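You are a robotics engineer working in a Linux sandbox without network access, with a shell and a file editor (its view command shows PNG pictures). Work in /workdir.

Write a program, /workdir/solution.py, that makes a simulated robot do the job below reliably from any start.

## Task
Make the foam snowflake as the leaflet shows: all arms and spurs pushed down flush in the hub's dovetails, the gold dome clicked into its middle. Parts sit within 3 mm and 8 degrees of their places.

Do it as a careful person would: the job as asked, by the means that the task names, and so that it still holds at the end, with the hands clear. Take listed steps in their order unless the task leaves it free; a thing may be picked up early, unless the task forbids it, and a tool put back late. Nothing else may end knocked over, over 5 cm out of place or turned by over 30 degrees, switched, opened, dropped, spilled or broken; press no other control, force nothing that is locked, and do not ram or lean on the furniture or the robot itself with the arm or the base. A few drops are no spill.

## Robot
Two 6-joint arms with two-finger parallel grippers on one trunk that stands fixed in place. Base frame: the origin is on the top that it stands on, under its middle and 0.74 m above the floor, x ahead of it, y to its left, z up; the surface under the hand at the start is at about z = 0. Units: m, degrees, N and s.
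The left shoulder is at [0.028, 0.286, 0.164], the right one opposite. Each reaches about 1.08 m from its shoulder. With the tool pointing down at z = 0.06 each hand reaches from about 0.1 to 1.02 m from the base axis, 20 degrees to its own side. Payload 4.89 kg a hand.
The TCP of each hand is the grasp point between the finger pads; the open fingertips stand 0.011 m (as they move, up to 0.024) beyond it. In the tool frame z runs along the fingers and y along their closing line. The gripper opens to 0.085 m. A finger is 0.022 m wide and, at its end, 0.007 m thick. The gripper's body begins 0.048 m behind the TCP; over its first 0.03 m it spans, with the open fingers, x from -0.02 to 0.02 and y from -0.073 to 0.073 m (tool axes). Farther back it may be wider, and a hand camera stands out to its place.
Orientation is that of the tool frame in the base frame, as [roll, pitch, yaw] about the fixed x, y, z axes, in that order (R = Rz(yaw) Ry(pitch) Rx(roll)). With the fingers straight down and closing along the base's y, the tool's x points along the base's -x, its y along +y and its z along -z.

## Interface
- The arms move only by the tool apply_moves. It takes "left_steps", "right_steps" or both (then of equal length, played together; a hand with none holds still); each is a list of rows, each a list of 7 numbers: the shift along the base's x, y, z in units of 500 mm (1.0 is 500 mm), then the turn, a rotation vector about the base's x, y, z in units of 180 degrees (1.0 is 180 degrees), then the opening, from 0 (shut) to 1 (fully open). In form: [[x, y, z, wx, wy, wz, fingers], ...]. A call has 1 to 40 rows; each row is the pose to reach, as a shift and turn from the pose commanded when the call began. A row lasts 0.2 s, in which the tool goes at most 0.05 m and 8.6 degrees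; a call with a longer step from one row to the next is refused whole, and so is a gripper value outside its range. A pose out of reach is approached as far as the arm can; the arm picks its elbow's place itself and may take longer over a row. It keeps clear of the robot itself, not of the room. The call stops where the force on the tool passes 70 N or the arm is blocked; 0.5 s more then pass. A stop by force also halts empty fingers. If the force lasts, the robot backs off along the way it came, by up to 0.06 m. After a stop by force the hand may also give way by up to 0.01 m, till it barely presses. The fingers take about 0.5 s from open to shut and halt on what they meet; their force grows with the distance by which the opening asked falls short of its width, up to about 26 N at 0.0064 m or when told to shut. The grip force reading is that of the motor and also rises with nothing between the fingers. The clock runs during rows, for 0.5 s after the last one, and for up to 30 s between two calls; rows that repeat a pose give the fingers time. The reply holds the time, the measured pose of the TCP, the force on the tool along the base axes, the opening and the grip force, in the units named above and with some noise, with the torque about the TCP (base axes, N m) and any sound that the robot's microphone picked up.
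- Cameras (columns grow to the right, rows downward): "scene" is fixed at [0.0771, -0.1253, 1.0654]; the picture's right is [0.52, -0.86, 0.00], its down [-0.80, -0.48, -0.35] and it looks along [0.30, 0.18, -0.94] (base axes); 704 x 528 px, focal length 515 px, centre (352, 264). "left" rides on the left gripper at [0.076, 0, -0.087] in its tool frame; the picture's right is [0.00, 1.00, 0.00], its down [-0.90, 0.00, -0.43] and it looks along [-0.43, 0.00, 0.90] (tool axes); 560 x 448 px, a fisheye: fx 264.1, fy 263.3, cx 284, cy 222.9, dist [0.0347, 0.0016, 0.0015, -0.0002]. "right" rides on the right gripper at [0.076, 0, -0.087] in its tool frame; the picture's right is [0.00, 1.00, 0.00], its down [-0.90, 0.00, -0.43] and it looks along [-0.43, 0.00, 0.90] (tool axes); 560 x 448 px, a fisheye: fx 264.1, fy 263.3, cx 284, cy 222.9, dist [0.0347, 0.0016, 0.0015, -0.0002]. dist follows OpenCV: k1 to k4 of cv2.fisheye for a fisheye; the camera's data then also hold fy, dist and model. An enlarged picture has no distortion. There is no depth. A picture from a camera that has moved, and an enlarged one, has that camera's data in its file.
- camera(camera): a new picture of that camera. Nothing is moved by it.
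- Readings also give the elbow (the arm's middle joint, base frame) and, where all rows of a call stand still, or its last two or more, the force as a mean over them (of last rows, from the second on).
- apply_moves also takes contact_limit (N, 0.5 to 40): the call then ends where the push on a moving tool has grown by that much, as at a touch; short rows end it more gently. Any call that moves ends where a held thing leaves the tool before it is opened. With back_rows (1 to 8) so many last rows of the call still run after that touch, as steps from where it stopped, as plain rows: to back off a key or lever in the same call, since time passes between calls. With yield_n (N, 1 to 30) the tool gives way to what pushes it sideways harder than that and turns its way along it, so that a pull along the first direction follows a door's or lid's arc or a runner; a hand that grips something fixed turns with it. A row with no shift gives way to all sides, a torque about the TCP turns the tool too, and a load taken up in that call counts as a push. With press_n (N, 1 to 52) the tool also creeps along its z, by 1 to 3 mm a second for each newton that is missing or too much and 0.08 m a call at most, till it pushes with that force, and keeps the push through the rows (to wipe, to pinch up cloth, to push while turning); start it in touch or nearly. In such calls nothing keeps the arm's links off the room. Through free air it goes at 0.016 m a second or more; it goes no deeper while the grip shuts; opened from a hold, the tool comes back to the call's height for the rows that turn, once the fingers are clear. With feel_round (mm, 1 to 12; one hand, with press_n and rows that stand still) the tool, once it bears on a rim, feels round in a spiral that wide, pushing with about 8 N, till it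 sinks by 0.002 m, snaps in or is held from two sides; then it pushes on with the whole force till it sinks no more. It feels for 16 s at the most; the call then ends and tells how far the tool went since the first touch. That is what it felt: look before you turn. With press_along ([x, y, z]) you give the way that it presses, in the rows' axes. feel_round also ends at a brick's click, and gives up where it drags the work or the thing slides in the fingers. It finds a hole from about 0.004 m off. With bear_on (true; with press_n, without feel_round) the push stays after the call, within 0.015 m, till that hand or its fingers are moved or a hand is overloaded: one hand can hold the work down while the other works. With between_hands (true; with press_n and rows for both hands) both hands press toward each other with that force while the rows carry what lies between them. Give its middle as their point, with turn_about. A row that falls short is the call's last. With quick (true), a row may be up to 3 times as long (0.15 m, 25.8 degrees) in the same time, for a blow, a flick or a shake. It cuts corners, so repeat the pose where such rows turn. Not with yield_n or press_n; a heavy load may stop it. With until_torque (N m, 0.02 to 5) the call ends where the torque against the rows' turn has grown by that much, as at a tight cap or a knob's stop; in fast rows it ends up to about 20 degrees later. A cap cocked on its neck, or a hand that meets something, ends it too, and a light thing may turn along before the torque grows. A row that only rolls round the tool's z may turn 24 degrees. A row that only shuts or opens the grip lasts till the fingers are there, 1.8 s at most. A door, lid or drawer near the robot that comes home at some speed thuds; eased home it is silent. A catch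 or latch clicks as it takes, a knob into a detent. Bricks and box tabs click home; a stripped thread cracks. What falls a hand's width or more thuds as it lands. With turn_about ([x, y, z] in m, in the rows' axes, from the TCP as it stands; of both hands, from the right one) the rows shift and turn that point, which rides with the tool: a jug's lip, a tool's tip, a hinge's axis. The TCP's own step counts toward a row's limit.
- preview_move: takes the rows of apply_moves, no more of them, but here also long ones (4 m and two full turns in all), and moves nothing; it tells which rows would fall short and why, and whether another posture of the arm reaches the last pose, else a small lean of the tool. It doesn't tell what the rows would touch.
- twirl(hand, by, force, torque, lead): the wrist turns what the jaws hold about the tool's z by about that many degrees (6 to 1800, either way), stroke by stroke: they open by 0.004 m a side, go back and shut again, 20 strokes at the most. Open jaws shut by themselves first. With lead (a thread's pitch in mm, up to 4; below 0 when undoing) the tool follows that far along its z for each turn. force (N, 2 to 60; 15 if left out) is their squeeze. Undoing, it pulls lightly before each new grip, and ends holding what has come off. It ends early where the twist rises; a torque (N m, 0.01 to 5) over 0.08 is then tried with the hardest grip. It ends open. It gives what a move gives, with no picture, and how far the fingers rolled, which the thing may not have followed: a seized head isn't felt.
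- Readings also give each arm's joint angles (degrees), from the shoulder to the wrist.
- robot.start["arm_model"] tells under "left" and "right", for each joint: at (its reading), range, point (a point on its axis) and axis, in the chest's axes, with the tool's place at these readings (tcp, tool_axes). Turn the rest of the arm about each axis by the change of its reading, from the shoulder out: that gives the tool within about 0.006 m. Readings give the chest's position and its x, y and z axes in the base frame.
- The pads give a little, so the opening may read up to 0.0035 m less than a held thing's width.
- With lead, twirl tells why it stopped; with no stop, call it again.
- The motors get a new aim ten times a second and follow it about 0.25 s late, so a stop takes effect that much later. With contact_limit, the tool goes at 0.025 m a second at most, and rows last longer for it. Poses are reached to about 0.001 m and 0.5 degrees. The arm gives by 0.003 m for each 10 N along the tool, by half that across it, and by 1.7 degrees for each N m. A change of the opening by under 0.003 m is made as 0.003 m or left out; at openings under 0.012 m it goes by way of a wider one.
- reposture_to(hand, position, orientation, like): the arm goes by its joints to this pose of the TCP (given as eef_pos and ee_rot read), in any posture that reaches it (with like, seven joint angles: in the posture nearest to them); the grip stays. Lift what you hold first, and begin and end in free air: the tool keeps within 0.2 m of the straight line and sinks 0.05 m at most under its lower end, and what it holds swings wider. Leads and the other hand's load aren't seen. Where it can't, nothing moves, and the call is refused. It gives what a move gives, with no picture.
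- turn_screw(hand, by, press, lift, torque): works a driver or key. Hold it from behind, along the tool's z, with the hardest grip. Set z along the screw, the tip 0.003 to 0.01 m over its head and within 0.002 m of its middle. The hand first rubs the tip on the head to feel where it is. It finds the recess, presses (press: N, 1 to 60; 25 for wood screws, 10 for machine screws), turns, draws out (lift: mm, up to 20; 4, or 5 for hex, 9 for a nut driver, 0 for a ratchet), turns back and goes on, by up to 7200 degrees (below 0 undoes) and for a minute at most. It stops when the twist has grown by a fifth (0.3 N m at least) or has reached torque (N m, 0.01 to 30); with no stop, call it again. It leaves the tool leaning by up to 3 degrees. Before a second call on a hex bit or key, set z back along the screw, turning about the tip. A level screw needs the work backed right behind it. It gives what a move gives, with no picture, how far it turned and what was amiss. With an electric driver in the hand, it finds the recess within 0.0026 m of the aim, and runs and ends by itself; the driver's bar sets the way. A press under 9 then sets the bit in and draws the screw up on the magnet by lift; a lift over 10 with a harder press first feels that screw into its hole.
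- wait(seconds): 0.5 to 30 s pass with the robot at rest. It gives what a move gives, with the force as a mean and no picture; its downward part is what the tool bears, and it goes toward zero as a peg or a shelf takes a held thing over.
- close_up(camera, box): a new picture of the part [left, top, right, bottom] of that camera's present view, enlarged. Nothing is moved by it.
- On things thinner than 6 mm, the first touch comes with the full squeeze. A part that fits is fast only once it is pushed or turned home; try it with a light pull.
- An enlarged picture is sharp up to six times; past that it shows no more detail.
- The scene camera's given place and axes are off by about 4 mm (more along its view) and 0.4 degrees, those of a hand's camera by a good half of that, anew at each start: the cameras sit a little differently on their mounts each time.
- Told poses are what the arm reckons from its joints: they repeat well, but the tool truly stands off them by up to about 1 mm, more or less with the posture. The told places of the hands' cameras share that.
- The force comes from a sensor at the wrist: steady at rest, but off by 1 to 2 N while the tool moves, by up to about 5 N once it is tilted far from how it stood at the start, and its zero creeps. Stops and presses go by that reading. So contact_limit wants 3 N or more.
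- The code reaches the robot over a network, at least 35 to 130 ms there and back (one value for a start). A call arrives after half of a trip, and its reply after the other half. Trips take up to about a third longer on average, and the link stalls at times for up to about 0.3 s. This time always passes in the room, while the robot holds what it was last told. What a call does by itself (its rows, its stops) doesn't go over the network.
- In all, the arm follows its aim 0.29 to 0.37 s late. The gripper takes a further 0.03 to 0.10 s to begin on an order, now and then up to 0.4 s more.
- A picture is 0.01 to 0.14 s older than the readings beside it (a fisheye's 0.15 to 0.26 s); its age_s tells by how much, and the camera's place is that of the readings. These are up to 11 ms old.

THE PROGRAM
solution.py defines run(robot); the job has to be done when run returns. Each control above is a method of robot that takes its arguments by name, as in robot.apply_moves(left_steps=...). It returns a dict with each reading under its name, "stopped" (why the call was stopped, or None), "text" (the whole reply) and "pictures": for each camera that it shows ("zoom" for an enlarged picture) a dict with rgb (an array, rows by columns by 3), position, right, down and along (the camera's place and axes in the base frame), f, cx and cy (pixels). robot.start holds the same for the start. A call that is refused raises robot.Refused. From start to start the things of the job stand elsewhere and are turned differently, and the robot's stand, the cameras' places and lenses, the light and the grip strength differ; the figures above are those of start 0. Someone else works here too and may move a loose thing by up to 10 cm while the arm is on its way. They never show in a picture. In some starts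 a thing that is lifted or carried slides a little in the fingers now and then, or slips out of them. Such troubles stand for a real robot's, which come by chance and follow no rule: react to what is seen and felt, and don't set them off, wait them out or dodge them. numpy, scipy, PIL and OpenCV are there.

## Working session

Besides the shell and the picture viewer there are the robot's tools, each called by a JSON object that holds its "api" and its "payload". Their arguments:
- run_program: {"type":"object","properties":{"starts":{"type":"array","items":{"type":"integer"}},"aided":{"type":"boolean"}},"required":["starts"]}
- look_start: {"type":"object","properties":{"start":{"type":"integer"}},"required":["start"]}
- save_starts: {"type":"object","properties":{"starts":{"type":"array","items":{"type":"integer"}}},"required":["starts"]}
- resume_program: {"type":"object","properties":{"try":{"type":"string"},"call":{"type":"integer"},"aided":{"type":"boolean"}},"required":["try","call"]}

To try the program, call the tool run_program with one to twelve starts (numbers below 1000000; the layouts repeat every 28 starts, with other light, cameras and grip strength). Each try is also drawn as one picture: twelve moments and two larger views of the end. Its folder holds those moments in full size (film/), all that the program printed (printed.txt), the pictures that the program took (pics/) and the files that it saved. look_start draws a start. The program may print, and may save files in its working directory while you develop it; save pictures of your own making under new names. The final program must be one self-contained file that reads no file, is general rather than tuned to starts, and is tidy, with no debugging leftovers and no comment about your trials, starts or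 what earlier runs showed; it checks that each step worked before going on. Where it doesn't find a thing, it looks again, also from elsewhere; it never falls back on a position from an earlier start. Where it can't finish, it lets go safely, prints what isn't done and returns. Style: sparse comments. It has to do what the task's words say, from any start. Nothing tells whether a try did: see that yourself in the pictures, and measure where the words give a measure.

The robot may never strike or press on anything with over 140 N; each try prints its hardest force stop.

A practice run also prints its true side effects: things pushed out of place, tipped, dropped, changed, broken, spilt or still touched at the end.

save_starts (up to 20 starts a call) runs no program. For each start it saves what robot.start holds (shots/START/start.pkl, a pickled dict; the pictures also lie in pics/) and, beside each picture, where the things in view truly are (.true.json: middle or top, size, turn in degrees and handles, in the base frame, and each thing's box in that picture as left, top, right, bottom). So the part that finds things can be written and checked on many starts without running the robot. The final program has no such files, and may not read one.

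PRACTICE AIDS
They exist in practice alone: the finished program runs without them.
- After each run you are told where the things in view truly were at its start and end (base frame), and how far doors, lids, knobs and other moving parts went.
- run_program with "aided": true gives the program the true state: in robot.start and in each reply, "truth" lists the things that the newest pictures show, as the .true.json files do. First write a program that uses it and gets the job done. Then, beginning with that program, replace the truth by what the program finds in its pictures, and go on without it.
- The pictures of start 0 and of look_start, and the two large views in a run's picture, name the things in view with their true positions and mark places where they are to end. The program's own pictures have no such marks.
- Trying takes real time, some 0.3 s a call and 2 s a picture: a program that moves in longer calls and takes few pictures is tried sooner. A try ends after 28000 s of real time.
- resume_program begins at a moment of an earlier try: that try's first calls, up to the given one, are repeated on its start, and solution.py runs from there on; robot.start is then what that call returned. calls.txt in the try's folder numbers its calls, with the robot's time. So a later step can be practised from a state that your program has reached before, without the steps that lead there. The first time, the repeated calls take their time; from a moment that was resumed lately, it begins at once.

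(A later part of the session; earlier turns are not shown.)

{"api": "run_program", "payload": {"starts": [400,401,402,403,404,405,406,407,408,409,410,411], "aided": true}}

```text
start 400: the program ran to its end; ended at 602 s after 411 calls; force stops 0; side effects: none; picture: runs/041_start400/film.png
truly, at the start (base frame, m): snowflake arm middle [0.423, 0.234, 0.022], turned 77.0 degrees; snowflake spur middle [0.452, 0.467, 0.022], turned 177.0 degrees; snowflake arm middle [0.199, -0.025, 0.016], turned -84.0 degrees; snowflake spur middle [0.275, -0.018, 0.022], turned -60.0 degrees; snowflake arm middle [0.288, 0.455, 0.022], turned 77.0 degrees; snowflake spur middle [0.347, 0.205, 0.022], turned -99.0 degrees; snowflake arm middle [0.246, 0.09, 0.022], turned 21.0 degrees; snowflake spur middle [0.366, -0.073, 0.022], turned 178.0 degrees; snowflake arm middle [0.462, 0.358, 0.022], turned -95.0 degrees; snowflake spur middle [0.248, 0.176, 0.022], turned 121.0 degrees; snowflake arm middle [0.183, -0.143, 0.016], turned 140.0 degrees; snowflake spur middle [0.181, -0.225, 0.01], turned -7.0 degrees; centre dome middle [0.538, -0.206, 0.028], turned 59.0 degrees; snowflake leaflet middle [0.636, 0.08, 0.145], turned -90.0 degrees; snowflake kit board middle [0.479, 0.08, 0.012], turned -90.0 degrees; snowflake hub middle [0.377, 0.08, 0.022], turned -90.0 degrees
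truly, at the end (base frame, m): snowflake arm middle [0.377, 0.173, 0.022], turned 90.0 degrees; snowflake spur middle [0.446, 0.08, 0.022], turned 0.0 degrees; snowflake arm middle [0.297, 0.126, 0.022], turned 151.0 degrees; snowflake spur middle [0.412, 0.02, 0.022], turned -60.0 degrees; snowflake arm middle [0.377, -0.012, 0.022], turned -90.0 degrees; snowflake spur middle [0.343, 0.02, 0.022], turned -120.0 degrees; snowflake arm middle [0.457, 0.126, 0.022], turned 30.0 degrees; snowflake spur middle [0.342, 0.14, 0.022], turned 120.0 degrees; snowflake arm middle [0.297, 0.034, 0.022], turned -150.0 degrees; snowflake spur middle [0.412, 0.14, 0.022], turned 60.0 degrees; snowflake arm middle [0.458, 0.034, 0.022], turned -29.0 degrees; snowflake spur middle [0.308, 0.08, 0.022], turned -180.0 degrees; centre dome middle [0.377, 0.08, 0.038], turned 89.0 degrees
The snowflake is complete.

start 401: the program ran to its end; ended at 623 s after 410 calls; force stops 0; side effects: none; picture: runs/041_start401/film.png
truly, at the start (base frame, m): snowflake arm middle [0.29, 0.361, 0.022], turned 97.0 degrees; snowflake spur middle [0.339, 0.149, 0.022], turned 68.0 degrees; snowflake arm middle [0.219, -0.107, 0.022], turned -80.0 degrees; snowflake spur middle [0.174, 0.081, 0.01], turned 117.0 degrees; snowflake arm middle [0.17, 0.256, 0.01], turned 65.0 degrees; snowflake spur middle [0.236, 0.013, 0.022], turned -98.0 degrees; snowflake arm middle [0.358, -0.142, 0.022], turned 154.0 degrees; snowflake spur middle [0.317, -0.282, 0.022], turned -80.0 degrees; snowflake arm middle [0.479, 0.323, 0.022], turned 170.0 degrees; snowflake spur middle [0.506, 0.082, 0.022], turned -119.0 degrees; snowflake arm middle [0.443, -0.316, 0.022],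 turned -31.0 degrees; snowflake spur middle [0.201, -0.297, 0.008], turned 94.0 degrees; centre dome middle [0.539, -0.331, 0.028], turned -99.0 degrees; snowflake leaflet middle [0.636, -0.02, 0.145], turned -90.0 degrees; snowflake kit board middle [0.479, -0.02, 0.012], turned -90.0 degrees; snowflake hub middle [0.377, -0.02, 0.022], turned -90.0 degrees
truly, at the end (base frame, m): snowflake arm middle [0.377, 0.072, 0.022], turned 90.0 degrees; snowflake spur middle [0.412, 0.039, 0.022], turned 60.0 degrees; snowflake arm middle [0.377, -0.112, 0.022], turned -90.0 degrees; snowflake spur middle [0.343, 0.04, 0.022], turned 120.0 degrees; snowflake arm middle [0.297, -0.066, 0.022], turned -150.0 degrees; snowflake spur middle [0.342, -0.08, 0.022], turned -120.0 degrees; snowflake arm middle [0.296, 0.027, 0.022], turned 150.0 degrees; snowflake spur middle [0.412, -0.08, 0.022], turned -60.0 degrees; snowflake arm middle [0.457, -0.067, 0.022], turned -30.0 degrees; snowflake spur middle [0.307, -0.02, 0.022], turned 180.0 degrees; snowflake arm middle [0.457, 0.026, 0.022], turned 30.0 degrees; snowflake spur middle [0.447, -0.02, 0.022], turned 0.0 degrees; centre dome middle [0.377, -0.02, 0.038], turned -70.0 degrees
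The snowflake is complete.

start 402: the program ran to its end; ended at 608 s after 435 calls; force stops 0; side effects: none; picture: runs/041_start402/film.png
truly, at the start (base frame, m): snowflake arm middle [0.215, 0.362, 0.022], turned -63.0 degrees; snowflake spur middle [0.323, 0.159, 0.022], turned 175.0 degrees; snowflake arm middle [0.15, -0.072, 0.018], turned 131.0 degrees; snowflake spur middle [0.26, -0.026, 0.022], turned -28.0 degrees; snowflake arm middle [0.326, 0.365, 0.022], turned 121.0 degrees; snowflake spur middle [0.256, 0.189, 0.022], turned 35.0 degrees; snowflake arm middle [0.19, 0.055, 0.022], turned -92.0 degrees; snowflake spur middle [0.201, -0.311, 0.022], turned -15.0 degrees; snowflake arm middle [0.455, 0.446, 0.022], turned -174.0 degrees; snowflake spur middle [0.444, -0.039, 0.022], turned 95.0 degrees; snowflake arm middle [0.27, -0.221, 0.022], turned 105.0 degrees; snowflake spur middle [0.151, -0.219, 0.017], turned -24.0 degrees; centre dome middle [0.517, -0.223, 0.028], turned -147.0 degrees; snowflake leaflet middle [0.586, 0.08, 0.145], turned -90.0 degrees; snowflake kit board middle [0.429, 0.08, 0.012], turned -90.0 degrees; snowflake hub middle [0.327, 0.08, 0.022], turned -90.0 degrees
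truly, at the end (base frame, m): snowflake arm middle [0.407, 0.033, 0.022], turned -30.0 degrees; snowflake spur middle [0.396, 0.08, 0.022], turned 0.0 degrees; snowflake arm middle [0.247, 0.126, 0.022], turned 150.0 degrees; snowflake spur middle [0.362, 0.02, 0.022], turned -60.0 degrees; snowflake arm middle [0.328, 0.172, 0.022], turned 90.0 degrees; snowflake spur middle [0.292, 0.02, 0.022], turned -120.0 degrees; snowflake arm middle [0.327, -0.013, 0.022], turned -90.0 degrees; snowflake spur middle [0.293, 0.14, 0.022], turned 120.0 degrees; snowflake arm middle [0.407, 0.126, 0.022], turned 30.0 degrees; snowflake spur middle [0.258, 0.08, 0.022], turned 180.0 degrees; snowflake arm middle [0.247, 0.034, 0.022], turned -150.0 degrees; snowflake spur middle [0.362, 0.141, 0.022], turned 60.0 degrees; centre dome middle [0.327, 0.08, 0.038], turned -117.0 degrees
The snowflake is complete.

start 403: the program ran to its end; ended at 647 s after 418 calls; force stops 0; side effects: none; picture: runs/041_start403/film.png
truly, at the start (base frame, m): snowflake arm middle [0.223, 0.369, 0.022], turned 74.0 degrees; snowflake spur middle [0.264, 0.135, 0.022], turned 158.0 degrees; snowflake arm middle [0.249, -0.416, 0.022], turned 142.0 degrees; snowflake spur middle [0.492, -0.144, 0.022], turned -158.0 degrees; snowflake arm middle [0.362, 0.275, 0.022], turned -61.0 degrees; snowflake spur middle [0.386, 0.109, 0.022], turned 80.0 degrees; snowflake arm middle [0.389, -0.366, 0.022], turned 124.0 degrees; snowflake spur middle [0.29, -0.198, 0.022], turned -161.0 degrees; snowflake arm middle [0.483, 0.319, 0.022], turned 128.0 degrees; snowflake spur middle [0.207, 0.116, 0.01], turned -68.0 degrees; snowflake arm middle [0.502, -0.342, 0.022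], turned 101.0 degrees; snowflake spur middle [0.215, 0.026, 0.021], turned 18.0 degrees; centre dome middle [0.511, -0.22, 0.029], turned -90.0 degrees; snowflake leaflet middle [0.636, -0.02, 0.145], turned -90.0 degrees; snowflake kit board middle [0.479, -0.02, 0.012], turned -90.0 degrees; snowflake hub middle [0.377, -0.02, 0.022], turned -90.0 degrees
truly, at the end (base frame, m): snowflake arm middle [0.457, -0.066, 0.022], turned -30.0 degrees; snowflake spur middle [0.342, 0.04, 0.022], turned 120.0 degrees; snowflake arm middle [0.377, -0.112, 0.022], turned -90.0 degrees; snowflake spur middle [0.308, -0.02, 0.022], turned -180.0 degrees; snowflake arm middle [0.297, -0.066, 0.022], turned -150.0 degrees; snowflake spur middle [0.412, 0.04, 0.022], turned 60.0 degrees; snowflake arm middle [0.457, 0.026, 0.022], turned 30.0 degrees; snowflake spur middle [0.342, -0.08, 0.022], turned -120.0 degrees; snowflake arm middle [0.377, 0.072, 0.022], turned 90.0 degrees; snowflake spur middle [0.412, -0.079, 0.022], turned -60.0 degrees; snowflake arm middle [0.297, 0.026, 0.022], turned 150.0 degrees; snowflake spur middle [0.446, -0.02, 0.022], turned 0.0 degrees; centre dome middle [0.377, -0.02, 0.038], turned -60.0 degrees
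Looking again: stopped in row 19 (left hand): the held thing left the tool; the commanded pose is now the measured one.
The snowflake is complete.

start 404: the program ran to its end; ended at 946 s after 712 calls; force stops 0; side effects: none; picture: runs/041_start404/film.png
truly, at the start (base frame, m): snowflake arm middle [0.191, 0.347, 0.022], turned 5.0 degrees; snowflake spur middle [0.291, 0.363, 0.022], turned 171.0 degrees; snowflake arm middle [0.419, -0.187, 0.022], turned 52.0 degrees; snowflake spur middle [0.146, -0.217, 0.016], turned 36.0 degrees; snowflake arm middle [0.13, -0.004, 0.01], turned -92.0 degrees; snowflake spur middle [0.392, 0.166, 0.022], turned -125.0 degrees; snowflake arm middle [0.311, -0.321, 0.022], turned -95.0 degrees; snowflake spur middle [0.327, -0.13, 0.022], turned -73.0 degrees; snowflake arm middle [0.123, 0.167, 0.01], turned 136.0 degrees; snowflake spur middle [0.387, 0.089, 0.022], turned 60.0 degrees; snowflake arm middle [0.413, -0.298, 0.022], turned -12.0 degrees; snowflake spur middle [0.448, -0.092, 0.022], turned 11.0 degrees; centre dome middle [0.533, -0.287, 0.028], turned -19.0 degrees; snowflake leaflet middle [0.586, -0.02, 0.145], turned -90.0 degrees; snowflake kit board middle [0.429, -0.02, 0.012], turned -90.0 degrees; snowflake hub middle [0.327, -0.02, 0.022], turned -90.0 degrees
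truly, at the end (base frame, m): snowflake arm middle [0.247, 0.026, 0.022], turned 150.0 degrees; snowflake spur middle [0.293, -0.08, 0.022], turned -120.0 degrees; snowflake arm middle [0.327, 0.072, 0.022], turned 90.0 degrees; snowflake spur middle [0.293, 0.039, 0.022], turned 120.0 degrees; snowflake arm middle [0.327, -0.113, 0.022], turned -90.0 degrees; snowflake spur middle [0.258, -0.02, 0.022], turned 180.0 degrees; snowflake arm middle [0.407, -0.066, 0.022], turned -30.0 degrees; snowflake spur middle [0.362, -0.08, 0.022], turned -60.0 degrees; snowflake arm middle [0.247, -0.067, 0.022], turned -150.0 degrees; snowflake spur middle [0.362, 0.041, 0.022], turned 59.0 degrees; snowflake arm middle [0.407, 0.026, 0.022], turned 30.0 degrees; snowflake spur middle [0.397, -0.02, 0.022], turned 0.0 degrees; centre dome middle [0.327, -0.02, 0.038], turned 11.0 degrees
Looking again: the spur is not between the fingers.
Looking again: the arm has slid too far in the fingers.
Looking again: the arm has slid too far in the fingers.
Looking again: the arm has slid too far in the fingers.
Looking again: the arm has slid too far in the fingers.
Looking again: the arm has slid too far in the fingers.
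Looking again: the arm has slid too far in the fingers.
The snowflake is complete.

start 405: the program ran to its end; ended at 554 s after 415 calls; force stops 0; side effects: none; picture: runs/041_start405/film.png
truly, at the start (base frame, m): snowflake arm middle [0.281, 0.226, 0.022], turned -93.0 degrees; snowflake spur middle [0.215, 0.054, 0.021], turned 15.0 degrees; snowflake arm middle [0.312, -0.345, 0.022], turned -17.0 degrees; snowflake spur middle [0.486, -0.049, 0.022], turned 3.0 degrees; snowflake arm middle [0.423, 0.408, 0.022], turned 162.0 degrees; snowflake spur middle [0.428, 0.337, 0.022], turned -9.0 degrees; snowflake arm middle [0.243, -0.041, 0.022], turned 76.0 degrees; snowflake spur middle [0.349, -0.101, 0.022], turned -19.0 degrees; snowflake arm middle [0.173, 0.281, 0.01], turned 119.0 degrees; snowflake spur middle [0.445, 0.139, 0.022], turned 16.0 degrees; snowflake arm middle [0.397, -0.215, 0.022], turned -15.0 degrees; snowflake spur middle [0.314, -0.174, 0.022], turned 80.0 degrees; centre dome middle [0.428, -0.372, 0.028], turned 94.0 degrees; snowflake leaflet middle [0.636, 0.03, 0.145], turned -90.0 degrees; snowflake kit board middle [0.479, 0.03, 0.012], turned -90.0 degrees; snowflake hub middle [0.377, 0.03, 0.022], turned -90.0 degrees
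truly, at the end (base frame, m): snowflake arm middle [0.297, -0.017, 0.022], turned -150.0 degrees; snowflake spur middle [0.342, 0.09, 0.022], turned 120.0 degrees; snowflake arm middle [0.377, 0.122, 0.022], turned 90.0 degrees; snowflake spur middle [0.446, 0.03, 0.022], turned 0.0 degrees; snowflake arm middle [0.457, -0.016, 0.022], turned -30.0 degrees; snowflake spur middle [0.342, -0.03, 0.022], turned -120.0 degrees; snowflake arm middle [0.297, 0.077, 0.022], turned 150.0 degrees; snowflake spur middle [0.412, -0.03, 0.022], turned -60.0 degrees; snowflake arm middle [0.377, -0.063, 0.022], turned -90.0 degrees; snowflake spur middle [0.412, 0.09, 0.022], turned 60.0 degrees; snowflake arm middle [0.457, 0.076, 0.022], turned 30.0 degrees; snowflake spur middle [0.308, 0.031, 0.022], turned 180.0 degrees; centre dome middle [0.377, 0.03, 0.038], turned 154.0 degrees
Looking again: the spur is not between the fingers.
The snowflake is complete.

start 406: the program ran to its end; ended at 613 s after 417 calls; force stops 0; side effects: none; picture: runs/041_start406/film.png
truly, at the start (base frame, m): snowflake arm middle [0.257, 0.381, 0.022], turned 38.0 degrees; snowflake spur middle [0.19, -0.008, 0.008], turned 172.0 degrees; snowflake arm middle [0.296, -0.32, 0.022], turned 133.0 degrees; snowflake spur middle [0.336, -0.222, 0.022], turned 20.0 degrees; snowflake arm middle [0.204, 0.188, 0.019], turned -38.0 degrees; snowflake spur middle [0.48, -0.126, 0.022], turned -76.0 degrees; snowflake arm middle [0.239, -0.076, 0.022], turned -86.0 degrees; snowflake spur middle [0.397, -0.146, 0.022], turned 159.0 degrees; snowflake arm middle [0.492, 0.326, 0.022], turned 82.0 degrees; snowflake spur middle [0.431, 0.11, 0.022], turned 174.0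 degrees; snowflake arm middle [0.427, -0.362, 0.022], turned -77.0 degrees; snowflake spur middle [0.242, -0.18, 0.022], turned -179.0 degrees; centre dome middle [0.55, -0.309, 0.028], turned 3.0 degrees; snowflake leaflet middle [0.636, -0.02, 0.145], turned -90.0 degrees; snowflake kit board middle [0.479, -0.02, 0.012], turned -90.0 degrees; snowflake hub middle [0.377, -0.02, 0.022], turned -90.0 degrees
truly, at the end (base frame, m): snowflake arm middle [0.457, 0.026, 0.022], turned 30.0 degrees; snowflake spur middle [0.447, -0.02, 0.022], turned 1.0 degrees; snowflake arm middle [0.377, 0.073, 0.022], turned 90.0 degrees; snowflake spur middle [0.412, 0.04, 0.022], turned 60.0 degrees; snowflake arm middle [0.377, -0.112, 0.022], turned -90.0 degrees; snowflake spur middle [0.411, -0.08, 0.022], turned -60.0 degrees; snowflake arm middle [0.298, 0.026, 0.022], turned 150.0 degrees; snowflake spur middle [0.308, -0.02, 0.022], turned 180.0 degrees; snowflake arm middle [0.297, -0.067, 0.022], turned -150.0 degrees; snowflake spur middle [0.343, -0.08, 0.022], turned -120.0 degrees; snowflake arm middle [0.457, -0.066, 0.022], turned -30.0 degrees; snowflake spur middle [0.343, 0.04, 0.022], turned 120.0 degrees; centre dome middle [0.377, -0.02, 0.038], turned 33.0 degrees
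The snowflake is complete.

start 407: the program ran to its end; ended at 591 s after 409 calls; force stops 0; side effects: none; picture: runs/041_start407/film.png
truly, at the start (base frame, m): snowflake arm middle [0.217, 0.419, 0.022], turned -65.0 degrees; snowflake spur middle [0.178, 0.293, 0.01], turned -7.0 degrees; snowflake arm middle [0.358, -0.369, 0.022], turned -10.0 degrees; snowflake spur middle [0.477, -0.087, 0.022], turned 36.0 degrees; snowflake arm middle [0.5, 0.358, 0.022], turned -18.0 degrees; snowflake spur middle [0.267, 0.006, 0.022], turned -107.0 degrees; snowflake arm middle [0.191, -0.1, 0.018], turned -173.0 degrees; snowflake spur middle [0.433, -0.176, 0.022], turned -63.0 degrees; snowflake arm middle [0.489, 0.148, 0.022], turned 90.0 degrees; snowflake spur middle [0.302, 0.129, 0.022], turned -120.0 degrees; snowflake arm middle [0.33, -0.213, 0.022], turned 145.0 degrees; snowflake spur middle [0.185, -0.257, 0.01], turned 113.0 degrees; centre dome middle [0.549, -0.23, 0.028], turned -9.0 degrees; snowflake leaflet middle [0.636, 0.03, 0.145], turned -90.0 degrees; snowflake kit board middle [0.479, 0.03, 0.012], turned -90.0 degrees; snowflake hub middle [0.377, 0.03, 0.022], turned -90.0 degrees
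truly, at the end (base frame, m): snowflake arm middle [0.457, -0.016, 0.022], turned -30.0 degrees; snowflake spur middle [0.342, 0.09, 0.022], turned 120.0 degrees; snowflake arm middle [0.457, 0.076, 0.022], turned 30.0 degrees; snowflake spur middle [0.411, 0.09, 0.022], turned 60.0 degrees; snowflake arm middle [0.377, -0.063, 0.022], turned -89.0 degrees; snowflake spur middle [0.342, -0.03, 0.022], turned -120.0 degrees; snowflake arm middle [0.297, 0.076, 0.022], turned 150.0 degrees; snowflake spur middle [0.411, -0.03, 0.022], turned -60.0 degrees; snowflake arm middle [0.297, -0.017, 0.022], turned -150.0 degrees; snowflake spur middle [0.308, 0.03, 0.022], turned 180.0 degrees; snowflake arm middle [0.377, 0.122, 0.022], turned 90.0 degrees; snowflake spur middle [0.446, 0.029, 0.022], turned 0.0 degrees; centre dome middle [0.377, 0.03, 0.038], turned 21.0 degrees
The snowflake is complete.

start 408: the program ran to its end; ended at 831 s after 559 calls; force stops 0; side effects: none; picture: runs/041_start408/film.png
truly, at the start (base frame, m): snowflake arm middle [0.285, 0.415, 0.022], turned 90.0 degrees; snowflake spur middle [0.277, -0.05, 0.022], turned 118.0 degrees; snowflake arm middle [0.288, -0.329, 0.022], turned 163.0 degrees; snowflake spur middle [0.196, 0.075, 0.008], turned -112.0 degrees; snowflake arm middle [0.275, 0.209, 0.022], turned 28.0 degrees; snowflake spur middle [0.498, 0.264, 0.022], turned 168.0 degrees; snowflake arm middle [0.197, -0.149, 0.017], turned 54.0 degrees; snowflake spur middle [0.306, -0.124, 0.022], turned 171.0 degrees; snowflake arm middle [0.502, 0.415, 0.022], turned 68.0 degrees; snowflake spur middle [0.173, 0.3, 0.01], turned -117.0 degrees; snowflake arm middle [0.451, -0.225, 0.022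], turned -15.0 degrees; snowflake spur middle [0.4, -0.073, 0.022], turned 156.0 degrees; centre dome middle [0.533, -0.309, 0.028], turned -26.0 degrees; snowflake leaflet middle [0.636, 0.03, 0.145], turned -90.0 degrees; snowflake kit board middle [0.479, 0.03, 0.012], turned -90.0 degrees; snowflake hub middle [0.377, 0.03, 0.022], turned -90.0 degrees
truly, at the end (base frame, m): snowflake arm middle [0.377, 0.122, 0.022], turned 90.0 degrees; snowflake spur middle [0.342, 0.089, 0.022], turned 120.0 degrees; snowflake arm middle [0.377, -0.062, 0.022], turned -90.0 degrees; snowflake spur middle [0.342, -0.03, 0.022], turned -120.0 degrees; snowflake arm middle [0.297, -0.016, 0.022], turned -150.0 degrees; snowflake spur middle [0.446, 0.03, 0.022], turned 0.0 degrees; snowflake arm middle [0.297, 0.077, 0.022], turned 150.0 degrees; snowflake spur middle [0.411, 0.09, 0.022], turned 60.0 degrees; snowflake arm middle [0.457, 0.076, 0.022], turned 30.0 degrees; snowflake spur middle [0.412, -0.031, 0.022], turned -60.0 degrees; snowflake arm middle [0.457, -0.016, 0.022], turned -30.0 degrees; snowflake spur middle [0.308, 0.03, 0.022], turned -180.0 degrees; centre dome middle [0.377, 0.03, 0.038], turned 4.0 degrees
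Looking again: stopped in row 12 (left hand): the held thing left the tool; the commanded pose is now the measured one.
Looking again: stopped in row 4 (right hand): the held thing left the tool; the commanded pose is now the measured one.
The snowflake is complete.

start 409: the program ran to its end; ended at 596 s after 404 calls; force stops 0; side effects: none; picture: runs/041_start409/film.png
truly, at the start (base frame, m): snowflake arm middle [0.192, 0.288, 0.018], turned 154.0 degrees; snowflake spur middle [0.275, -0.023, 0.022], turned -15.0 degrees; snowflake arm middle [0.501, -0.386, 0.022], turned -108.0 degrees; snowflake spur middle [0.482, -0.299, 0.022], turned -159.0 degrees; snowflake arm middle [0.328, 0.302, 0.022], turned -71.0 degrees; snowflake spur middle [0.267, -0.091, 0.022], turned 110.0 degrees; snowflake arm middle [0.235, -0.293, 0.022], turned 154.0 degrees; snowflake spur middle [0.393, -0.275, 0.022], turned 113.0 degrees; snowflake arm middle [0.303, 0.159, 0.022], turned 0.0 degrees; snowflake spur middle [0.2, 0.092, 0.008], turned -92.0 degrees; snowflake arm middle [0.463, -0.146, 0.022], turned -152.0 degrees; snowflake spur middle [0.342, 0.085, 0.022], turned 30.0 degrees; centre dome middle [0.56, -0.284, 0.028], turned -170.0 degrees; snowflake leaflet middle [0.636, -0.02, 0.145], turned -90.0 degrees; snowflake kit board middle [0.479, -0.02, 0.012], turned -90.0 degrees; snowflake hub middle [0.377, -0.02, 0.022], turned -90.0 degrees
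truly, at the end (base frame, m): snowflake arm middle [0.377, 0.073, 0.022], turned 90.0 degrees; snowflake spur middle [0.447, -0.02, 0.022], turned 0.0 degrees; snowflake arm middle [0.297, 0.026, 0.022], turned 150.0 degrees; snowflake spur middle [0.342, -0.08, 0.022], turned -120.0 degrees; snowflake arm middle [0.377, -0.112, 0.022], turned -90.0 degrees; snowflake spur middle [0.342, 0.04, 0.022], turned 120.0 degrees; snowflake arm middle [0.457, 0.026, 0.022], turned 30.0 degrees; snowflake spur middle [0.308, -0.019, 0.022], turned 180.0 degrees; snowflake arm middle [0.297, -0.066, 0.022], turned -150.0 degrees; snowflake spur middle [0.412, -0.08, 0.022], turned -60.0 degrees; snowflake arm middle [0.458, -0.066, 0.022], turned -30.0 degrees; snowflake spur middle [0.412, 0.04, 0.022], turned 60.0 degrees; centre dome middle [0.377, -0.02, 0.038], turned -140.0 degrees
The snowflake is complete.

start 410: the program ran to its end; ended at 633 s after 423 calls; force stops 0; side effects: none; picture: runs/041_start410/film.png
truly, at the start (base frame, m): snowflake arm middle [0.253, 0.345, 0.022], turned -173.0 degrees; snowflake spur middle [0.169, 0.116, 0.01], turned 165.0 degrees; snowflake arm middle [0.249, -0.074, 0.022], turned 39.0 degrees; snowflake spur middle [0.431, -0.123, 0.022], turned 41.0 degrees; snowflake arm middle [0.496, 0.364, 0.022], turned -16.0 degrees; snowflake spur middle [0.241, 0.144, 0.022], turned -61.0 degrees; snowflake arm middle [0.26, -0.306, 0.022], turned 93.0 degrees; snowflake spur middle [0.198, 0.031, 0.008], turned 114.0 degrees; snowflake arm middle [0.183, 0.245, 0.017], turned -149.0 degrees; snowflake spur middle [0.382, 0.122, 0.022], turned 144.0 degrees; snowflake arm middle [0.38, -0.274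, 0.022], turned 20.0 degrees; snowflake spur middle [0.34, -0.401, 0.022], turned -63.0 degrees; centre dome middle [0.528, -0.292, 0.028], turned 4.0 degrees; snowflake leaflet middle [0.636, -0.02, 0.145], turned -90.0 degrees; snowflake kit board middle [0.479, -0.02, 0.012], turned -90.0 degrees; snowflake hub middle [0.377, -0.02, 0.022], turned -90.0 degrees
truly, at the end (base frame, m): snowflake arm middle [0.458, -0.066, 0.022], turned -30.0 degrees; snowflake spur middle [0.308, -0.02, 0.022], turned -180.0 degrees; snowflake arm middle [0.297, 0.026, 0.022], turned 150.0 degrees; snowflake spur middle [0.412, 0.04, 0.022], turned 60.0 degrees; snowflake arm middle [0.297, -0.067, 0.022], turned -150.0 degrees; snowflake spur middle [0.412, -0.08, 0.022], turned -60.0 degrees; snowflake arm middle [0.377, -0.112, 0.022], turned -90.0 degrees; snowflake spur middle [0.342, -0.08, 0.022], turned -120.0 degrees; snowflake arm middle [0.377, 0.073, 0.022], turned 90.0 degrees; snowflake spur middle [0.343, 0.04, 0.022], turned 119.0 degrees; snowflake arm middle [0.458, 0.026, 0.022], turned 30.0 degrees; snowflake spur middle [0.447, -0.02, 0.022], turned 0.0 degrees; centre dome middle [0.377, -0.02, 0.038], turned 34.0 degrees
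The snowflake is complete.

start 411: the program ran to its end; ended at 535 s after 372 calls; force stops 0; side effects: none; picture: runs/041_start411/film.png
truly, at the start (base frame, m): snowflake arm middle [0.277, 0.083, 0.022], turned 178.0 degrees; snowflake spur middle [0.221, 0.0, 0.022], turned -74.0 degrees; snowflake arm middle [0.302, -0.211, 0.022], turned 151.0 degrees; snowflake spur middle [0.428, -0.152, 0.022], turned -23.0 degrees; snowflake arm middle [0.367, 0.281, 0.022], turned 85.0 degrees; snowflake spur middle [0.188, 0.257, 0.01], turned -110.0 degrees; snowflake arm middle [0.196, -0.301, 0.016], turned 85.0 degrees; snowflake spur middle [0.188, -0.149, 0.01], turned -180.0 degrees; snowflake arm middle [0.461, 0.096, 0.022], turned 22.0 degrees; snowflake spur middle [0.305, 0.372, 0.022], turned 11.0 degrees; snowflake arm middle [0.412, -0.377, 0.022], turned -19.0 degrees; snowflake spur middle [0.413, -0.293, 0.022], turned -19.0 degrees; centre dome middle [0.538, -0.283, 0.028], turned -28.0 degrees; snowflake leaflet middle [0.636, -0.02, 0.145], turned -90.0 degrees; snowflake hub middle [0.377, -0.02, 0.022], turned -90.0 degrees; snowflake kit board middle [0.479, -0.02, 0.012], turned -90.0 degrees
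truly, at the end (base frame, m): snowflake arm middle [0.377, -0.113, 0.022], turned -90.0 degrees; snowflake spur middle [0.343, -0.08, 0.022], turned -120.0 degrees; snowflake arm middle [0.297, 0.026, 0.022], turned 150.0 degrees; snowflake spur middle [0.447, -0.02, 0.022], turned 0.0 degrees; snowflake arm middle [0.458, 0.026, 0.022], turned 30.0 degrees; snowflake spur middle [0.343, 0.039, 0.022], turned 120.0 degrees; snowflake arm middle [0.457, -0.066, 0.022], turned -30.0 degrees; snowflake spur middle [0.308, -0.02, 0.022], turned 179.0 degrees; snowflake arm middle [0.297, -0.067, 0.022], turned -150.0 degrees; snowflake spur middle [0.412, -0.08, 0.022], turned -60.0 degrees; snowflake arm middle [0.377, 0.073, 0.022], turned 90.0 degrees; snowflake spur middle [0.412, 0.04, 0.022], turned 61.0 degrees; centre dome middle [0.377, -0.02, 0.038], turned 2.0 degrees
The snowflake is complete.
```

```bash
cd /workdir; python dev/sum.py runs/041_start40[458] | cut -c1-700; n=$(grep -n "slid too far" runs/041_start404/log.txt | head -1 | cut -d: -f1); sed -n "$((n-17)),$((n+8))p" runs/041_start404/log.txt | cut -c1-220; grep -A3 "PLAN.*arm" runs/041_start404/log.txt | grep "PLAN\|again" | cut -c1-190 | head -30
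```

```text
041_start404 t 946 Fmax 4 load 0.66/0.88 hub 0.85/0.90 again 0.71/0.96
   lS2 lS6 rS10 
   !!line 158: the spur is not between the fingers
   rS10 rS0 * rS> * rS4 lS> lS8 rA3 rA9 rA1 rA11 lA> lA7 lA> lA5 
   !!line 595: the arm has slid too far in the fingers
   * lA5 
   !!line 652: the arm has slid too far in the fingers
   lA5 
   !!line 709: the arm has slid too far in the fingers
   lA5 
   !!line 766: the arm has slid too far in the fingers
   lA5 
   !!line 823: the arm has slid too far in the fingers
   * lA5 
   !!line 880: the arm has slid too far in the fingers
   lA5 * rD12 * ~snap {felt -0.0}
041_start405 t 554 Fmax 5 load 0.56/0.81 hub 0.81/0.88 again 0.76/0.95
   rS0 rS10 rS4 
   !!line 159: the spur is not between the fingers
   lS2 lS4 {bottomed 1.9} lS8 rS6 rA5 rA1 rA3 lA7 lA11 lA> lA9 lA9 rD12 * ~snap {felt 0.3}
041_start408 t 831 Fmax 4 load 0.66/0.85 hub 0.83/0.89 again 0.50/0.93
   rS6 rS4 rS2 rS0 lS>F lS>F * lS> lS10 lS>F lS>F * lS>F lS>F * lS>F lS>F * lS>F lS>F * lS>F lS>F * ~thud !natslip lS8 lA7 lA1 rA5 rA5 rA11 * !natslip rA11 rA> rA9 lA> lA3 rD12 * ~snap {felt -0.3}
 576    mv l [283.3 302.9  40.8] err [ 0.4  -0.68 -0.16  0.07  0.   -0.07] F [-0.1 -0.8 -0.3] gap 25.6 
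 577    mv l [295.4 325.8  63.9] err [ 0.24  0.3   0.15  0.17 -0.   -0.07] F [ 0.  -0.6 -0.3] gap 25.6 
 579    mv l [295.4 325.8  63.8] err [ 0.17  0.3   0.21  0.17 -0.   -0.07] F [-0.1 -0.8 -0.7] gap 50.9 
 579 PLAN left arm [286.13 309.15  22.  ] rpy [ 0.  0. 60.] slot 5 lean 0 roll 0 w 18 skew 0 
 583    mv l [278.6 295.   99.4] err [ 0.02 -0.55  0.17  0.2  -0.1   0.  ] F [-1.1 -0.2  0. ] gap 44.8 
 583    pic 136 l (560, 560)
 583    again arm [ 1.17 -1.   -0.99] rpy [0.06 0.07 0.15] TRUE [288. 311.  22.] yaw 60 tilt 0 seen-true [-0.5  -1.29 -1.03] 0.95
 585    mv l [279.1 295.   69.3] err [ 0.33 -0.04  0.27  0.2  -0.1   0.15] F [-0.8 -0.2  0.4] gap 31.7 
 587    mv l [279.4 295.   39.8] err [ 0.18 -0.3  -0.23  0.2  -0.1   0.15] F [-0.9  0.1  0.4] gap 31.7 
 589    mv l [279.4 295.   39.7] err [ 0.18 -0.3  -0.13  0.2  -0.1   0.15] F [-0.9 -0.2  0.3] gap 9.9 
 590    mv l [279.1 295.3  89.8] err [ 0.07  0.11 -0.23  0.1  -0.1   0.15] F [-1.5  0.  -0.2] gap 9.9 
 597    mv l [300.9 165.2  94.6] err [ 0.07 -0.02  0.4   0.08  0.   -0.05] F [-1.4  0.7  0.1] gap 9.9 
 602    mv l [260.8  16.9  89.4] err [ 0.61  0.45  0.01  0.04 -0.17 -0.16] F [-0.5  0.1  1. ] gap 9.9 
 603    mv l [260.7  17.5  73.1] err [ 0.18 -0.06  0.31  0.24 -0.27 -0.16] F [-1.1  0.2  1.1] gap 9.9 
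 603    pic 137 l (560, 560)
 603    load [ 1.31  0.66 -0.35] rpy [0.26 0.79 0.05] TRUE [245.  26.  56.] yaw 150 tilt 0 seen-true [ 0.2  -0.39 -1.38] 0.89
 603    hub [326.82 -20.38  21.64] rpy [-0.21  0.11  0.05] TRUE [327. -20.  22.] yaw -90 tilt 0 seen-true [-0.18 -0.38 -0.36] 0.90
 603 SETBACK the arm has slid too far in the fingers
 604    mv l [260.5  17.3  84.9] err [-0.09  0.25  0.1   0.    0.    0.  ] F [-1.1 -0.3 -0.3] gap 9.9 
 609    mv l [230.7  83.1  94.5] err [-0.35  0.42  0.5   0.14 -0.19  0.12] F [-0.7 -0.1  0. ] gap 9.9 
 613    mv l [197.9 153.7  89.3] err [-0.19  0.03  0.14 -0.16 -0.21  0.16] F [-0.5 -0.1  0.6] gap 9.9 
 617    mv l [198.5 153.3  39.8] err [ 0.33 -0.53 -0.36 -0.16 -0.21  0.16] F [-0.7 -0.3  1.2] gap 9.9 stopped in row 14 (left hand): the force on the tool changed by as much as was asked; the 
 619    mv l [198.6 153.3  39.7] err [-0.05 -0.09  0.1   0.    0.    0.  ] F [-1.  -0.6  0.9] gap 25.6 
 620    mv l [197.8 152.9  74.8] err [ 0.09  0.34 -0.01  0.1   0.   -0.  ] F [-0.9 -0.4 -0.2] gap 25.6 
 622    mv l [197.8 152.9  74.8] err [ 0.09  0.34 -0.01  0.    0.    0.  ] F [-0.9 -0.5  0.1] gap 50.9 
 625    mv l [377.2 -20.3 249.6] err [-0.38  0.08  0.4   0.    0.1  -0.1 ] F [-0.8  0.   0.4] gap 85.1 
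 372 PLAN right arm [ 420.01 -186.69   22.  ] rpy [ 0.   0.  51.7] slot 3 lean 0 roll 0 w 18 skew 0 
 376    again arm [-0.31  0.43 -0.16] rpy [0.01 0.02 0.  ] TRUE [ 419. -187.   22.] yaw 52 tilt 0 seen-true [ 0.48  0.33 -0.17] 0.93
 398 PLAN right arm [130.34  -4.5   10.  ] rpy [  0.     0.   -91.79] slot 9 lean 0 roll 0 w 18 skew 0 
 429 PLAN right arm [ 414.17 -297.81   22.  ] rpy [  0.     0.   -12.41] slot 1 lean 0 roll 0 w 18 skew 0 
 434    again arm [-0.98 -0.03 -0.22] rpy [-0.14 -0.04  0.02] TRUE [ 413. -298.   22.] yaw -12 tilt 0 seen-true [ 0.21  0.39 -0.19] 0.92
 457 PLAN right arm [ 311.78 -320.93   22.  ] rpy [  0.     0.   -94.91] slot 11 lean 0 roll 0 w 18 skew 0 
 465    again arm [-0.09 -0.68  0.4 ] rpy [ 0.01 -0.19  0.05] TRUE [ 311. -321.   22.] yaw -95 tilt 0 seen-true [0.14 0.22 0.53] 0.95
 494 PLAN left arm [122.74 165.75  10.  ] rpy [  0.     0.   135.98] slot None lean 0 roll 0 w 18 skew 0 [188.3  137.88  22.  ] rpy [ 0.  0. 60.]
 500    again arm [ 0.54 -0.14 -0.46] rpy [-0.04  0.07  0.08] TRUE [123. 167.  10.] yaw 136 tilt 0 seen-true [-0.59 -0.81 -0.5 ] 0.93
 519 PLAN left arm [206.3  169.05  22.  ] rpy [ 0.  0. 60.] slot 7 lean 0 roll 0 w 18 skew 0 
 554 PLAN left arm [190.3  342.86  25.78] rpy [-4.74  2.73  4.69] slot None lean 51 roll 0 w 18 skew 0 [268.13 277.97  22.  ] rpy [ 0.  0. 60.]
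 561    again arm [ 0.02  3.34 -5.43] rpy [ 4.73 -2.6  -0.08] TRUE [191. 347.  22.] yaw 5 tilt 0 seen-true [-1.15 -1.2  -0.27] 0.91
 579 PLAN left arm [286.13 309.15  22.  ] rpy [ 0.  0. 60.] slot 5 lean 0 roll 0 w 18 skew 0 
 583    again arm [ 1.17 -1.   -0.99] rpy [0.06 0.07 0.15] TRUE [288. 311.  22.] yaw 60 tilt 0 seen-true [-0.5  -1.29 -1.03] 0.95
 629 PLAN left arm [207.1 167.7  22. ] rpy [ 0.    0.   59.81] slot 5 lean 0 roll 0 w 18 skew 0 
 633    again arm [ 0.14  0.   -1.13] rpy [0.03 0.09 0.  ] TRUE [208. 169.  22.] yaw 60 tilt 0 seen-true [-0.83 -1.18 -1.19] 0.98
 675 PLAN left arm [206.37 167.9   22.  ] rpy [ 0.    0.   59.85] slot 5 lean 0 roll 0 w 18 skew 0 
 679    again arm [ 0.49  0.07 -0.6 ] rpy [0.06 0.09 0.02] TRUE [207. 169.  22.] yaw 60 tilt 0 seen-true [-0.46 -0.63 -0.66] 0.98
 721 PLAN left arm [206.69 167.8   22.  ] rpy [ 0.    0.   59.74] slot 5 lean 0 roll 0 w 18 skew 0 
 725    again arm [ 0.14  0.24 -0.55] rpy [0.05 0.1  0.01] TRUE [207. 169.  22.] yaw 60 tilt 0 seen-true [-0.45 -0.95 -0.61] 0.97
 768 PLAN left arm [206.5  168.41  22.  ] rpy [ 0.    0.   59.71] slot 5 lean 0 roll 0 w 18 skew 0 
 772    again arm [ 0.22 -0.17 -0.58] rpy [0.05 0.14 0.01] TRUE [207. 169.  22.] yaw 60 tilt 0 seen-true [-0.25 -0.49 -0.67] 0.97
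 814 PLAN left arm [207.06 167.81  22.  ] rpy [ 0.    0.   59.64] slot 5 lean 0 roll 0 w 18 skew 0 
 817    again arm [ 0.44  0.08 -0.74] rpy [0.04 0.09 0.  ] TRUE [208. 169.  22.] yaw 60 tilt 0 seen-true [-0.79 -0.78 -0.8 ] 0.97
 860 PLAN left arm [206.57 168.26  22.  ] rpy [ 0.    0.   60.05] slot 5 lean 0 roll 0 w 18 skew 0 
 863    again arm [ 0.04 -0.02 -0.66] rpy [ 0.05  0.1  -0.01] TRUE [207. 169.  22.] yaw 60 tilt 0 seen-true [-0.38 -0.72 -0.72] 0.96
```

```bash
cd /workdir; grep -n "reaches(" src/*.py | cut -c1-170; grep "PLAN.*spur\|again spur\|identify spur\|SETBACK\|heard" runs/041_start408/log.txt | sed -n '15,46p' | cut -c1-200
```

```text
src/c_hand.py:114:    def reaches(self, at, opening=30 * MM, margin=48 * MM):
src/e_plan.py:132:        return (all(hand.reaches(at, wide) for at in (tool, backed(tool, HOVER), lifted(tool)))
src/e_plan.py:139:        return (hand.reaches(tool, grasp.opening) and hand.reaches(lifted(tool), grasp.opening)
src/e_plan.py:156:        return slot == DOME_SLOT or hand.reaches(self.world.seat(slot) @ shift(20 * MM) @ FLIP)
src/f_job.py:65:        if not (hand.reaches(goal) and self.world.room(hand, goal, opening) > 8 * MM
src/f_job.py:402:            if short is None or not hand.reaches(tool(short)):
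 188 PLAN left spur [196.59  75.34   6.7 ] rpy [  90.84  -16.45 -112.4 ] slot None lean 5 roll 90 w 20 skew 0 [386.47 253.24  20.  ] rpy [90.  0. 30.]
 197    again spur [1.21 3.33 0.02] rpy [ -0.85   0.07 -10.68] TRUE [196.  75.   8.] yaw -112 tilt 90 seen-true [ 0.31 -0.29 -0.14] 0.98
 197 PLAN left spur [196.28  74.66   8.  ] rpy [  90.      0.   -112.17] slot None lean 24 roll 90 w 20 skew 0 [384.73 259.74  20.  ] rpy [90.  0.  0.]
 205    again spur [-0.78 -1.46 -0.01] rpy [ 0.03 -0.03  5.6 ] TRUE [196.  75.   8.] yaw -112 tilt 90 seen-true [ 0.61  0.43 -0.19] 0.99
 223 PLAN left spur [174.14 299.91  10.  ] rpy [   0.      0.   -116.68] slot None lean 36 roll 0 w 16 skew 0 [264.76 299.82  22.  ] rpy [0. 0. 0.]
 229    again spur [-0.63 -0.73 -0.58] rpy [ 0.04 -0.04 -0.11] TRUE [173. 300.  10.] yaw -117 tilt 0 seen-true [ 0.75  0.81 -0.58] 0.92
 250 PLAN left spur [277.76 299.82  22.  ] rpy [0. 0. 0.] slot 10 lean 0 roll 0 w 16 skew 0 
 253    again spur [-0.11  0.16 -0.34] rpy [-0.02  0.07  0.4 ] TRUE [277. 300.  22.] yaw 1 tilt 0 seen-true [ 0.65  0.07 -0.36] 1.00
 276 PLAN left spur [397.73 259.74  20.  ] rpy [90.  0.  0.] slot None lean 25 roll 22 w 54 skew 0 [424.73 259.72  27.13] rpy [22.  0.  0.]
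 283    again spur [-4.84 -2.98 -1.4 ] rpy [-0.25 -0.25  9.89] TRUE [405. 261.  20.] yaw 180 tilt 90 seen-true [-12.3    0.08  -0.75] 0.74
 283 PLAN left spur [392.7  261.08  19.25] rpy [89.79 -9.89 -0.26] slot None lean 2 roll 90 w 20 skew 0 [391.23 248.48  20.  ] rpy [90.  0. 60.]
 287    again spur [-0.15 -0.46  0.46] rpy [0.17 0.   1.55] TRUE [405. 261.  20.] yaw 180 tilt 90 seen-true [-12.43  -0.37  -0.88] 0.72
 305 PLAN left spur [397.73 259.74  20.  ] rpy [90.  0. 60.] slot None lean 25 roll 22 w 54 skew 0 [424.73 259.72  27.13] rpy [22.  0.  0.]
 312    again spur [-0.85 -2.89 -1.  ] rpy [-0.3  -0.11  9.55] TRUE [403. 271.  20.] yaw -120 tilt 90 seen-true [ -6.63 -11.66  -0.73] 0.74
 312 PLAN left spur [396.37 259.34  19.27] rpy [89.72 -9.55 59.89] slot None lean 2 roll 90 w 20 skew 0 [384.73 259.74  20.  ] rpy [90.  0.  0.]
 318    again spur [ 0.29 -0.27  0.54] rpy [0.22 0.   1.83] TRUE [403. 271.  20.] yaw -120 tilt 90 seen-true [ -6.03 -11.72  -0.53] 0.72
 336 PLAN left spur [397.73 259.74  20.  ] rpy [90.  0.  0.] slot None lean 25 roll 22 w 54 skew 0 [424.73 259.72  27.13] rpy [22.  0.  0.]
 344    again spur [ 1.04 -3.19 -0.99] rpy [-0.16 -0.12  9.84] TRUE [411. 260.  20.] yaw -180 tilt 90 seen-true [-12.42   0.7   -0.97] 0.74
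 344 PLAN left spur [398.58 260.7   19.03] rpy [89.86 -9.84 -0.12] slot None lean 2 roll 90 w 20 skew 0 [391.23 248.48  20.  ] rpy [90.  0. 60.]
 348    again spur [ 0.05 -0.3   0.36] rpy [0.24 0.01 1.47] TRUE [411. 260.  20.] yaw -180 tilt 90 seen-true [-12.38   0.34  -0.93] 0.72
 367 PLAN left spur [397.73 259.74  20.  ] rpy [90.  0. 60.] slot None lean 25 roll 22 w 54 skew 0 [424.73 259.72  27.13] rpy [22.  0.  0.]
 373    again spur [-1.49 -2.87 -0.57] rpy [-0.16  0.16  9.68] TRUE [403. 270.  20.] yaw -120 tilt 90 seen-true [ -6.63 -11.41  -0.69] 0.74
 373 PLAN left spur [396.37 258.59  19.31] rpy [89.81 -9.68 60.17] slot None lean 2 roll 90 w 20 skew 0 [384.73 259.74  20.  ] rpy [90.  0.  0.]
 379    again spur [ 0.03 -0.76  0.98] rpy [0.19 0.03 1.67] TRUE [403. 270.  20.] yaw -120 tilt 90 seen-true [ -5.74 -11.82  -1.05] 0.72
 397 PLAN left spur [397.73 259.74  20.  ] rpy [90.  0.  0.] slot None lean 25 roll 22 w 54 skew 0 [424.73 259.72  27.13] rpy [22.  0.  0.]
 405    again spur [-1.37 -2.66 -0.55] rpy [-0.21  0.19  9.74] TRUE [408. 260.  20.] yaw -180 tilt 90 seen-true [-11.83   0.34  -0.46] 0.74
 405 PLAN left spur [396.17 260.34  19.54] rpy [89.76 -9.74  0.2 ] slot None lean 10 roll 90 w 20 skew 0 [391.23 248.48  20.  ] rpy [90.  0. 60.]
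 411    again spur [-0.12 -0.83  0.27] rpy [0.28 0.02 1.72] TRUE [408. 260.  20.] yaw -180 tilt 90 seen-true [-11.87   0.07  -0.91] 0.50
 421    mv l [400.  263.6  95. ] err [ 0.33 -0.04 -5.47  0.1   0.    0.5 ] F [ 0.1 -1.5 -0.1] gap 0.0 stopped in row 12 (left hand): the held thing left the tool; the commanded pose is now the heard: 
 421 SETBACK stopped in row 12 (left hand): the held thing left the tool; the commanded pose is now the measured one
 428 identify spur [393.09 256.77  28.  ] 1.00 [391.98 255.95  22.  ] rpy [  0.     0.   121.69]TRUE [392. 257.  22.] yaw 122 tilt 180 seen-true [-0.02 -1.05  0.  ]
 452 PLAN left spur [391.98 255.95  22.  ] rpy [  0.     0.   121.69] slot 8 lean 0 roll 0 w 16 skew 0 
```

```bash
cd /workdir; for r in 404 405; do n=$(grep -n "not between" runs/041_start$r/log.txt | head -1 | cut -d: -f1); sed -n "$((n-7)),$((n))p" runs/041_start$r/log.txt | cut -c1-170; sed -n "$n,\$p" runs/041_start$r/log.txt | grep "identify spur" | head -4 | cut -c1-190; done
```

```text
 145    mv r [ 327.8 -134.9   99.6] err [ 0.39  0.21 -0.01 -0.2   0.1  -0.13] F [ 0.2 -0.7  0.5] gap 44.8 
 145    pic 43 r (560, 560)
 145    again spur [-0.22  0.91  0.27] rpy [-0.01 -0.13  0.04] TRUE [ 327. -130.   22.] yaw -73 tilt 0 seen-true [ 0.04 -0.08  0.3 ] 0.96
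 146    mv r [ 328.6 -135.4   69.7] err [-0.41 -0.11 -0.11  0.1   0.    0.01] F [ 0.3 -0.6  0.7] gap 29.6 
 148    mv r [ 329.1 -135.    39.6] err [-0.18  0.49 -0.01  0.1   0.    0.01] F [ 0.1 -0.6  0.6] gap 29.6 
 150    mv r [ 329.1 -135.    39.5] err [-0.18  0.49  0.09  0.1   0.    0.01] F [ 0.1 -0.6  0.6] gap 0.0 
 152    mv r [ 329.1 -135.    39.5] err [-0.18  0.49  0.09  0.1   0.    0.01] F [ 0.3 -0.5  0.8] gap 30.1 
 152 SETBACK the spur is not between the fingers
 160 identify spur [ 148.98 -214.14   28.  ] 0.92 [ 147.22 -217.22   16.15] rpy [ -0.17 -13.36  36.31]TRUE [ 146. -217.   16.] yaw 36 tilt 13 seen-true [ 1.22 -0.22  0.15]
 160 identify spur [ 270.3  -121.85   28.  ] 0.92 [ 270.97 -122.84   22.  ] rpy [  0.    0.  -61.8]TRUE [ 271. -123.   22.] yaw -62 tilt 0 seen-true [-0.03  0.16  0.  ]
 160 identify spur [286.04 -92.57  28.  ] 0.00 
 160 identify spur [388.06 -64.26  28.  ] 0.00 
 126    mv r [ 312.3 -166.9   99. ] err [-0.1   0.59  0.59  0.   -0.1   0.09] F [0.3 0.5 0. ] gap 45.2 
 126    pic 45 r (560, 560)
 126    again spur [-1.78 -3.03 -0.03] rpy [-0.06 -0.15  0.07] TRUE [ 314. -174.   22.] yaw 80 tilt 0 seen-true [ 0.62 -0.31  0.  ] 0.98
 128    mv r [ 315.4 -169.    69.4] err [-0.36  0.18  0.19  0.   -0.1   0.17] F [-0.4  0.1 -0.2] gap 30.4 
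 130    mv r [ 315.4 -169.2   39.3] err [-0.16  0.14  0.29  0.   -0.1   0.17] F [0.1 0.1 0. ] gap 30.4 
 132    mv r [ 315.4 -169.2   39.2] err [-0.16  0.14  0.39  0.   -0.1   0.17] F [0.  0.1 0.1] gap 0.0 
 134    mv r [ 315.4 -169.2   39.2] err [-0.16  0.14  0.39  0.   -0.1   0.17] F [-0.1  0.   0. ] gap 30.0 
 134 SETBACK the spur is not between the fingers
 143 identify spur [ 309.56 -116.8    28.  ] 0.91 [ 310.95 -118.51   22.  ] rpy [ 0.    0.   92.58]TRUE [ 311. -118.   22.] yaw 93 tilt 0 seen-true [-0.05 -0.51  0.  ]
 143 identify spur [443.35   1.16  28.  ] 0.20 [430.59 -26.32  27.49] rpy [-9.09  7.18 84.87]TRUE [412. -30.  22.] yaw -60 tilt 0 seen-true [18.59  3.68  5.49]
 143 identify spur [213.14  54.06  28.  ] 0.96 [215.23  53.62  20.93] rpy [ -6.74 -26.75  14.6 ]TRUE [215.  54.  21.] yaw 15 tilt 27 seen-true [ 0.23 -0.38 -0.07]
 143 identify spur [437.87 135.17  28.  ] 0.90 [444.41 137.75  22.  ] rpy [ 0.    0.   15.73]TRUE [445. 139.  22.] yaw 16 tilt 0 seen-true [-0.59 -1.25  0.  ]
```

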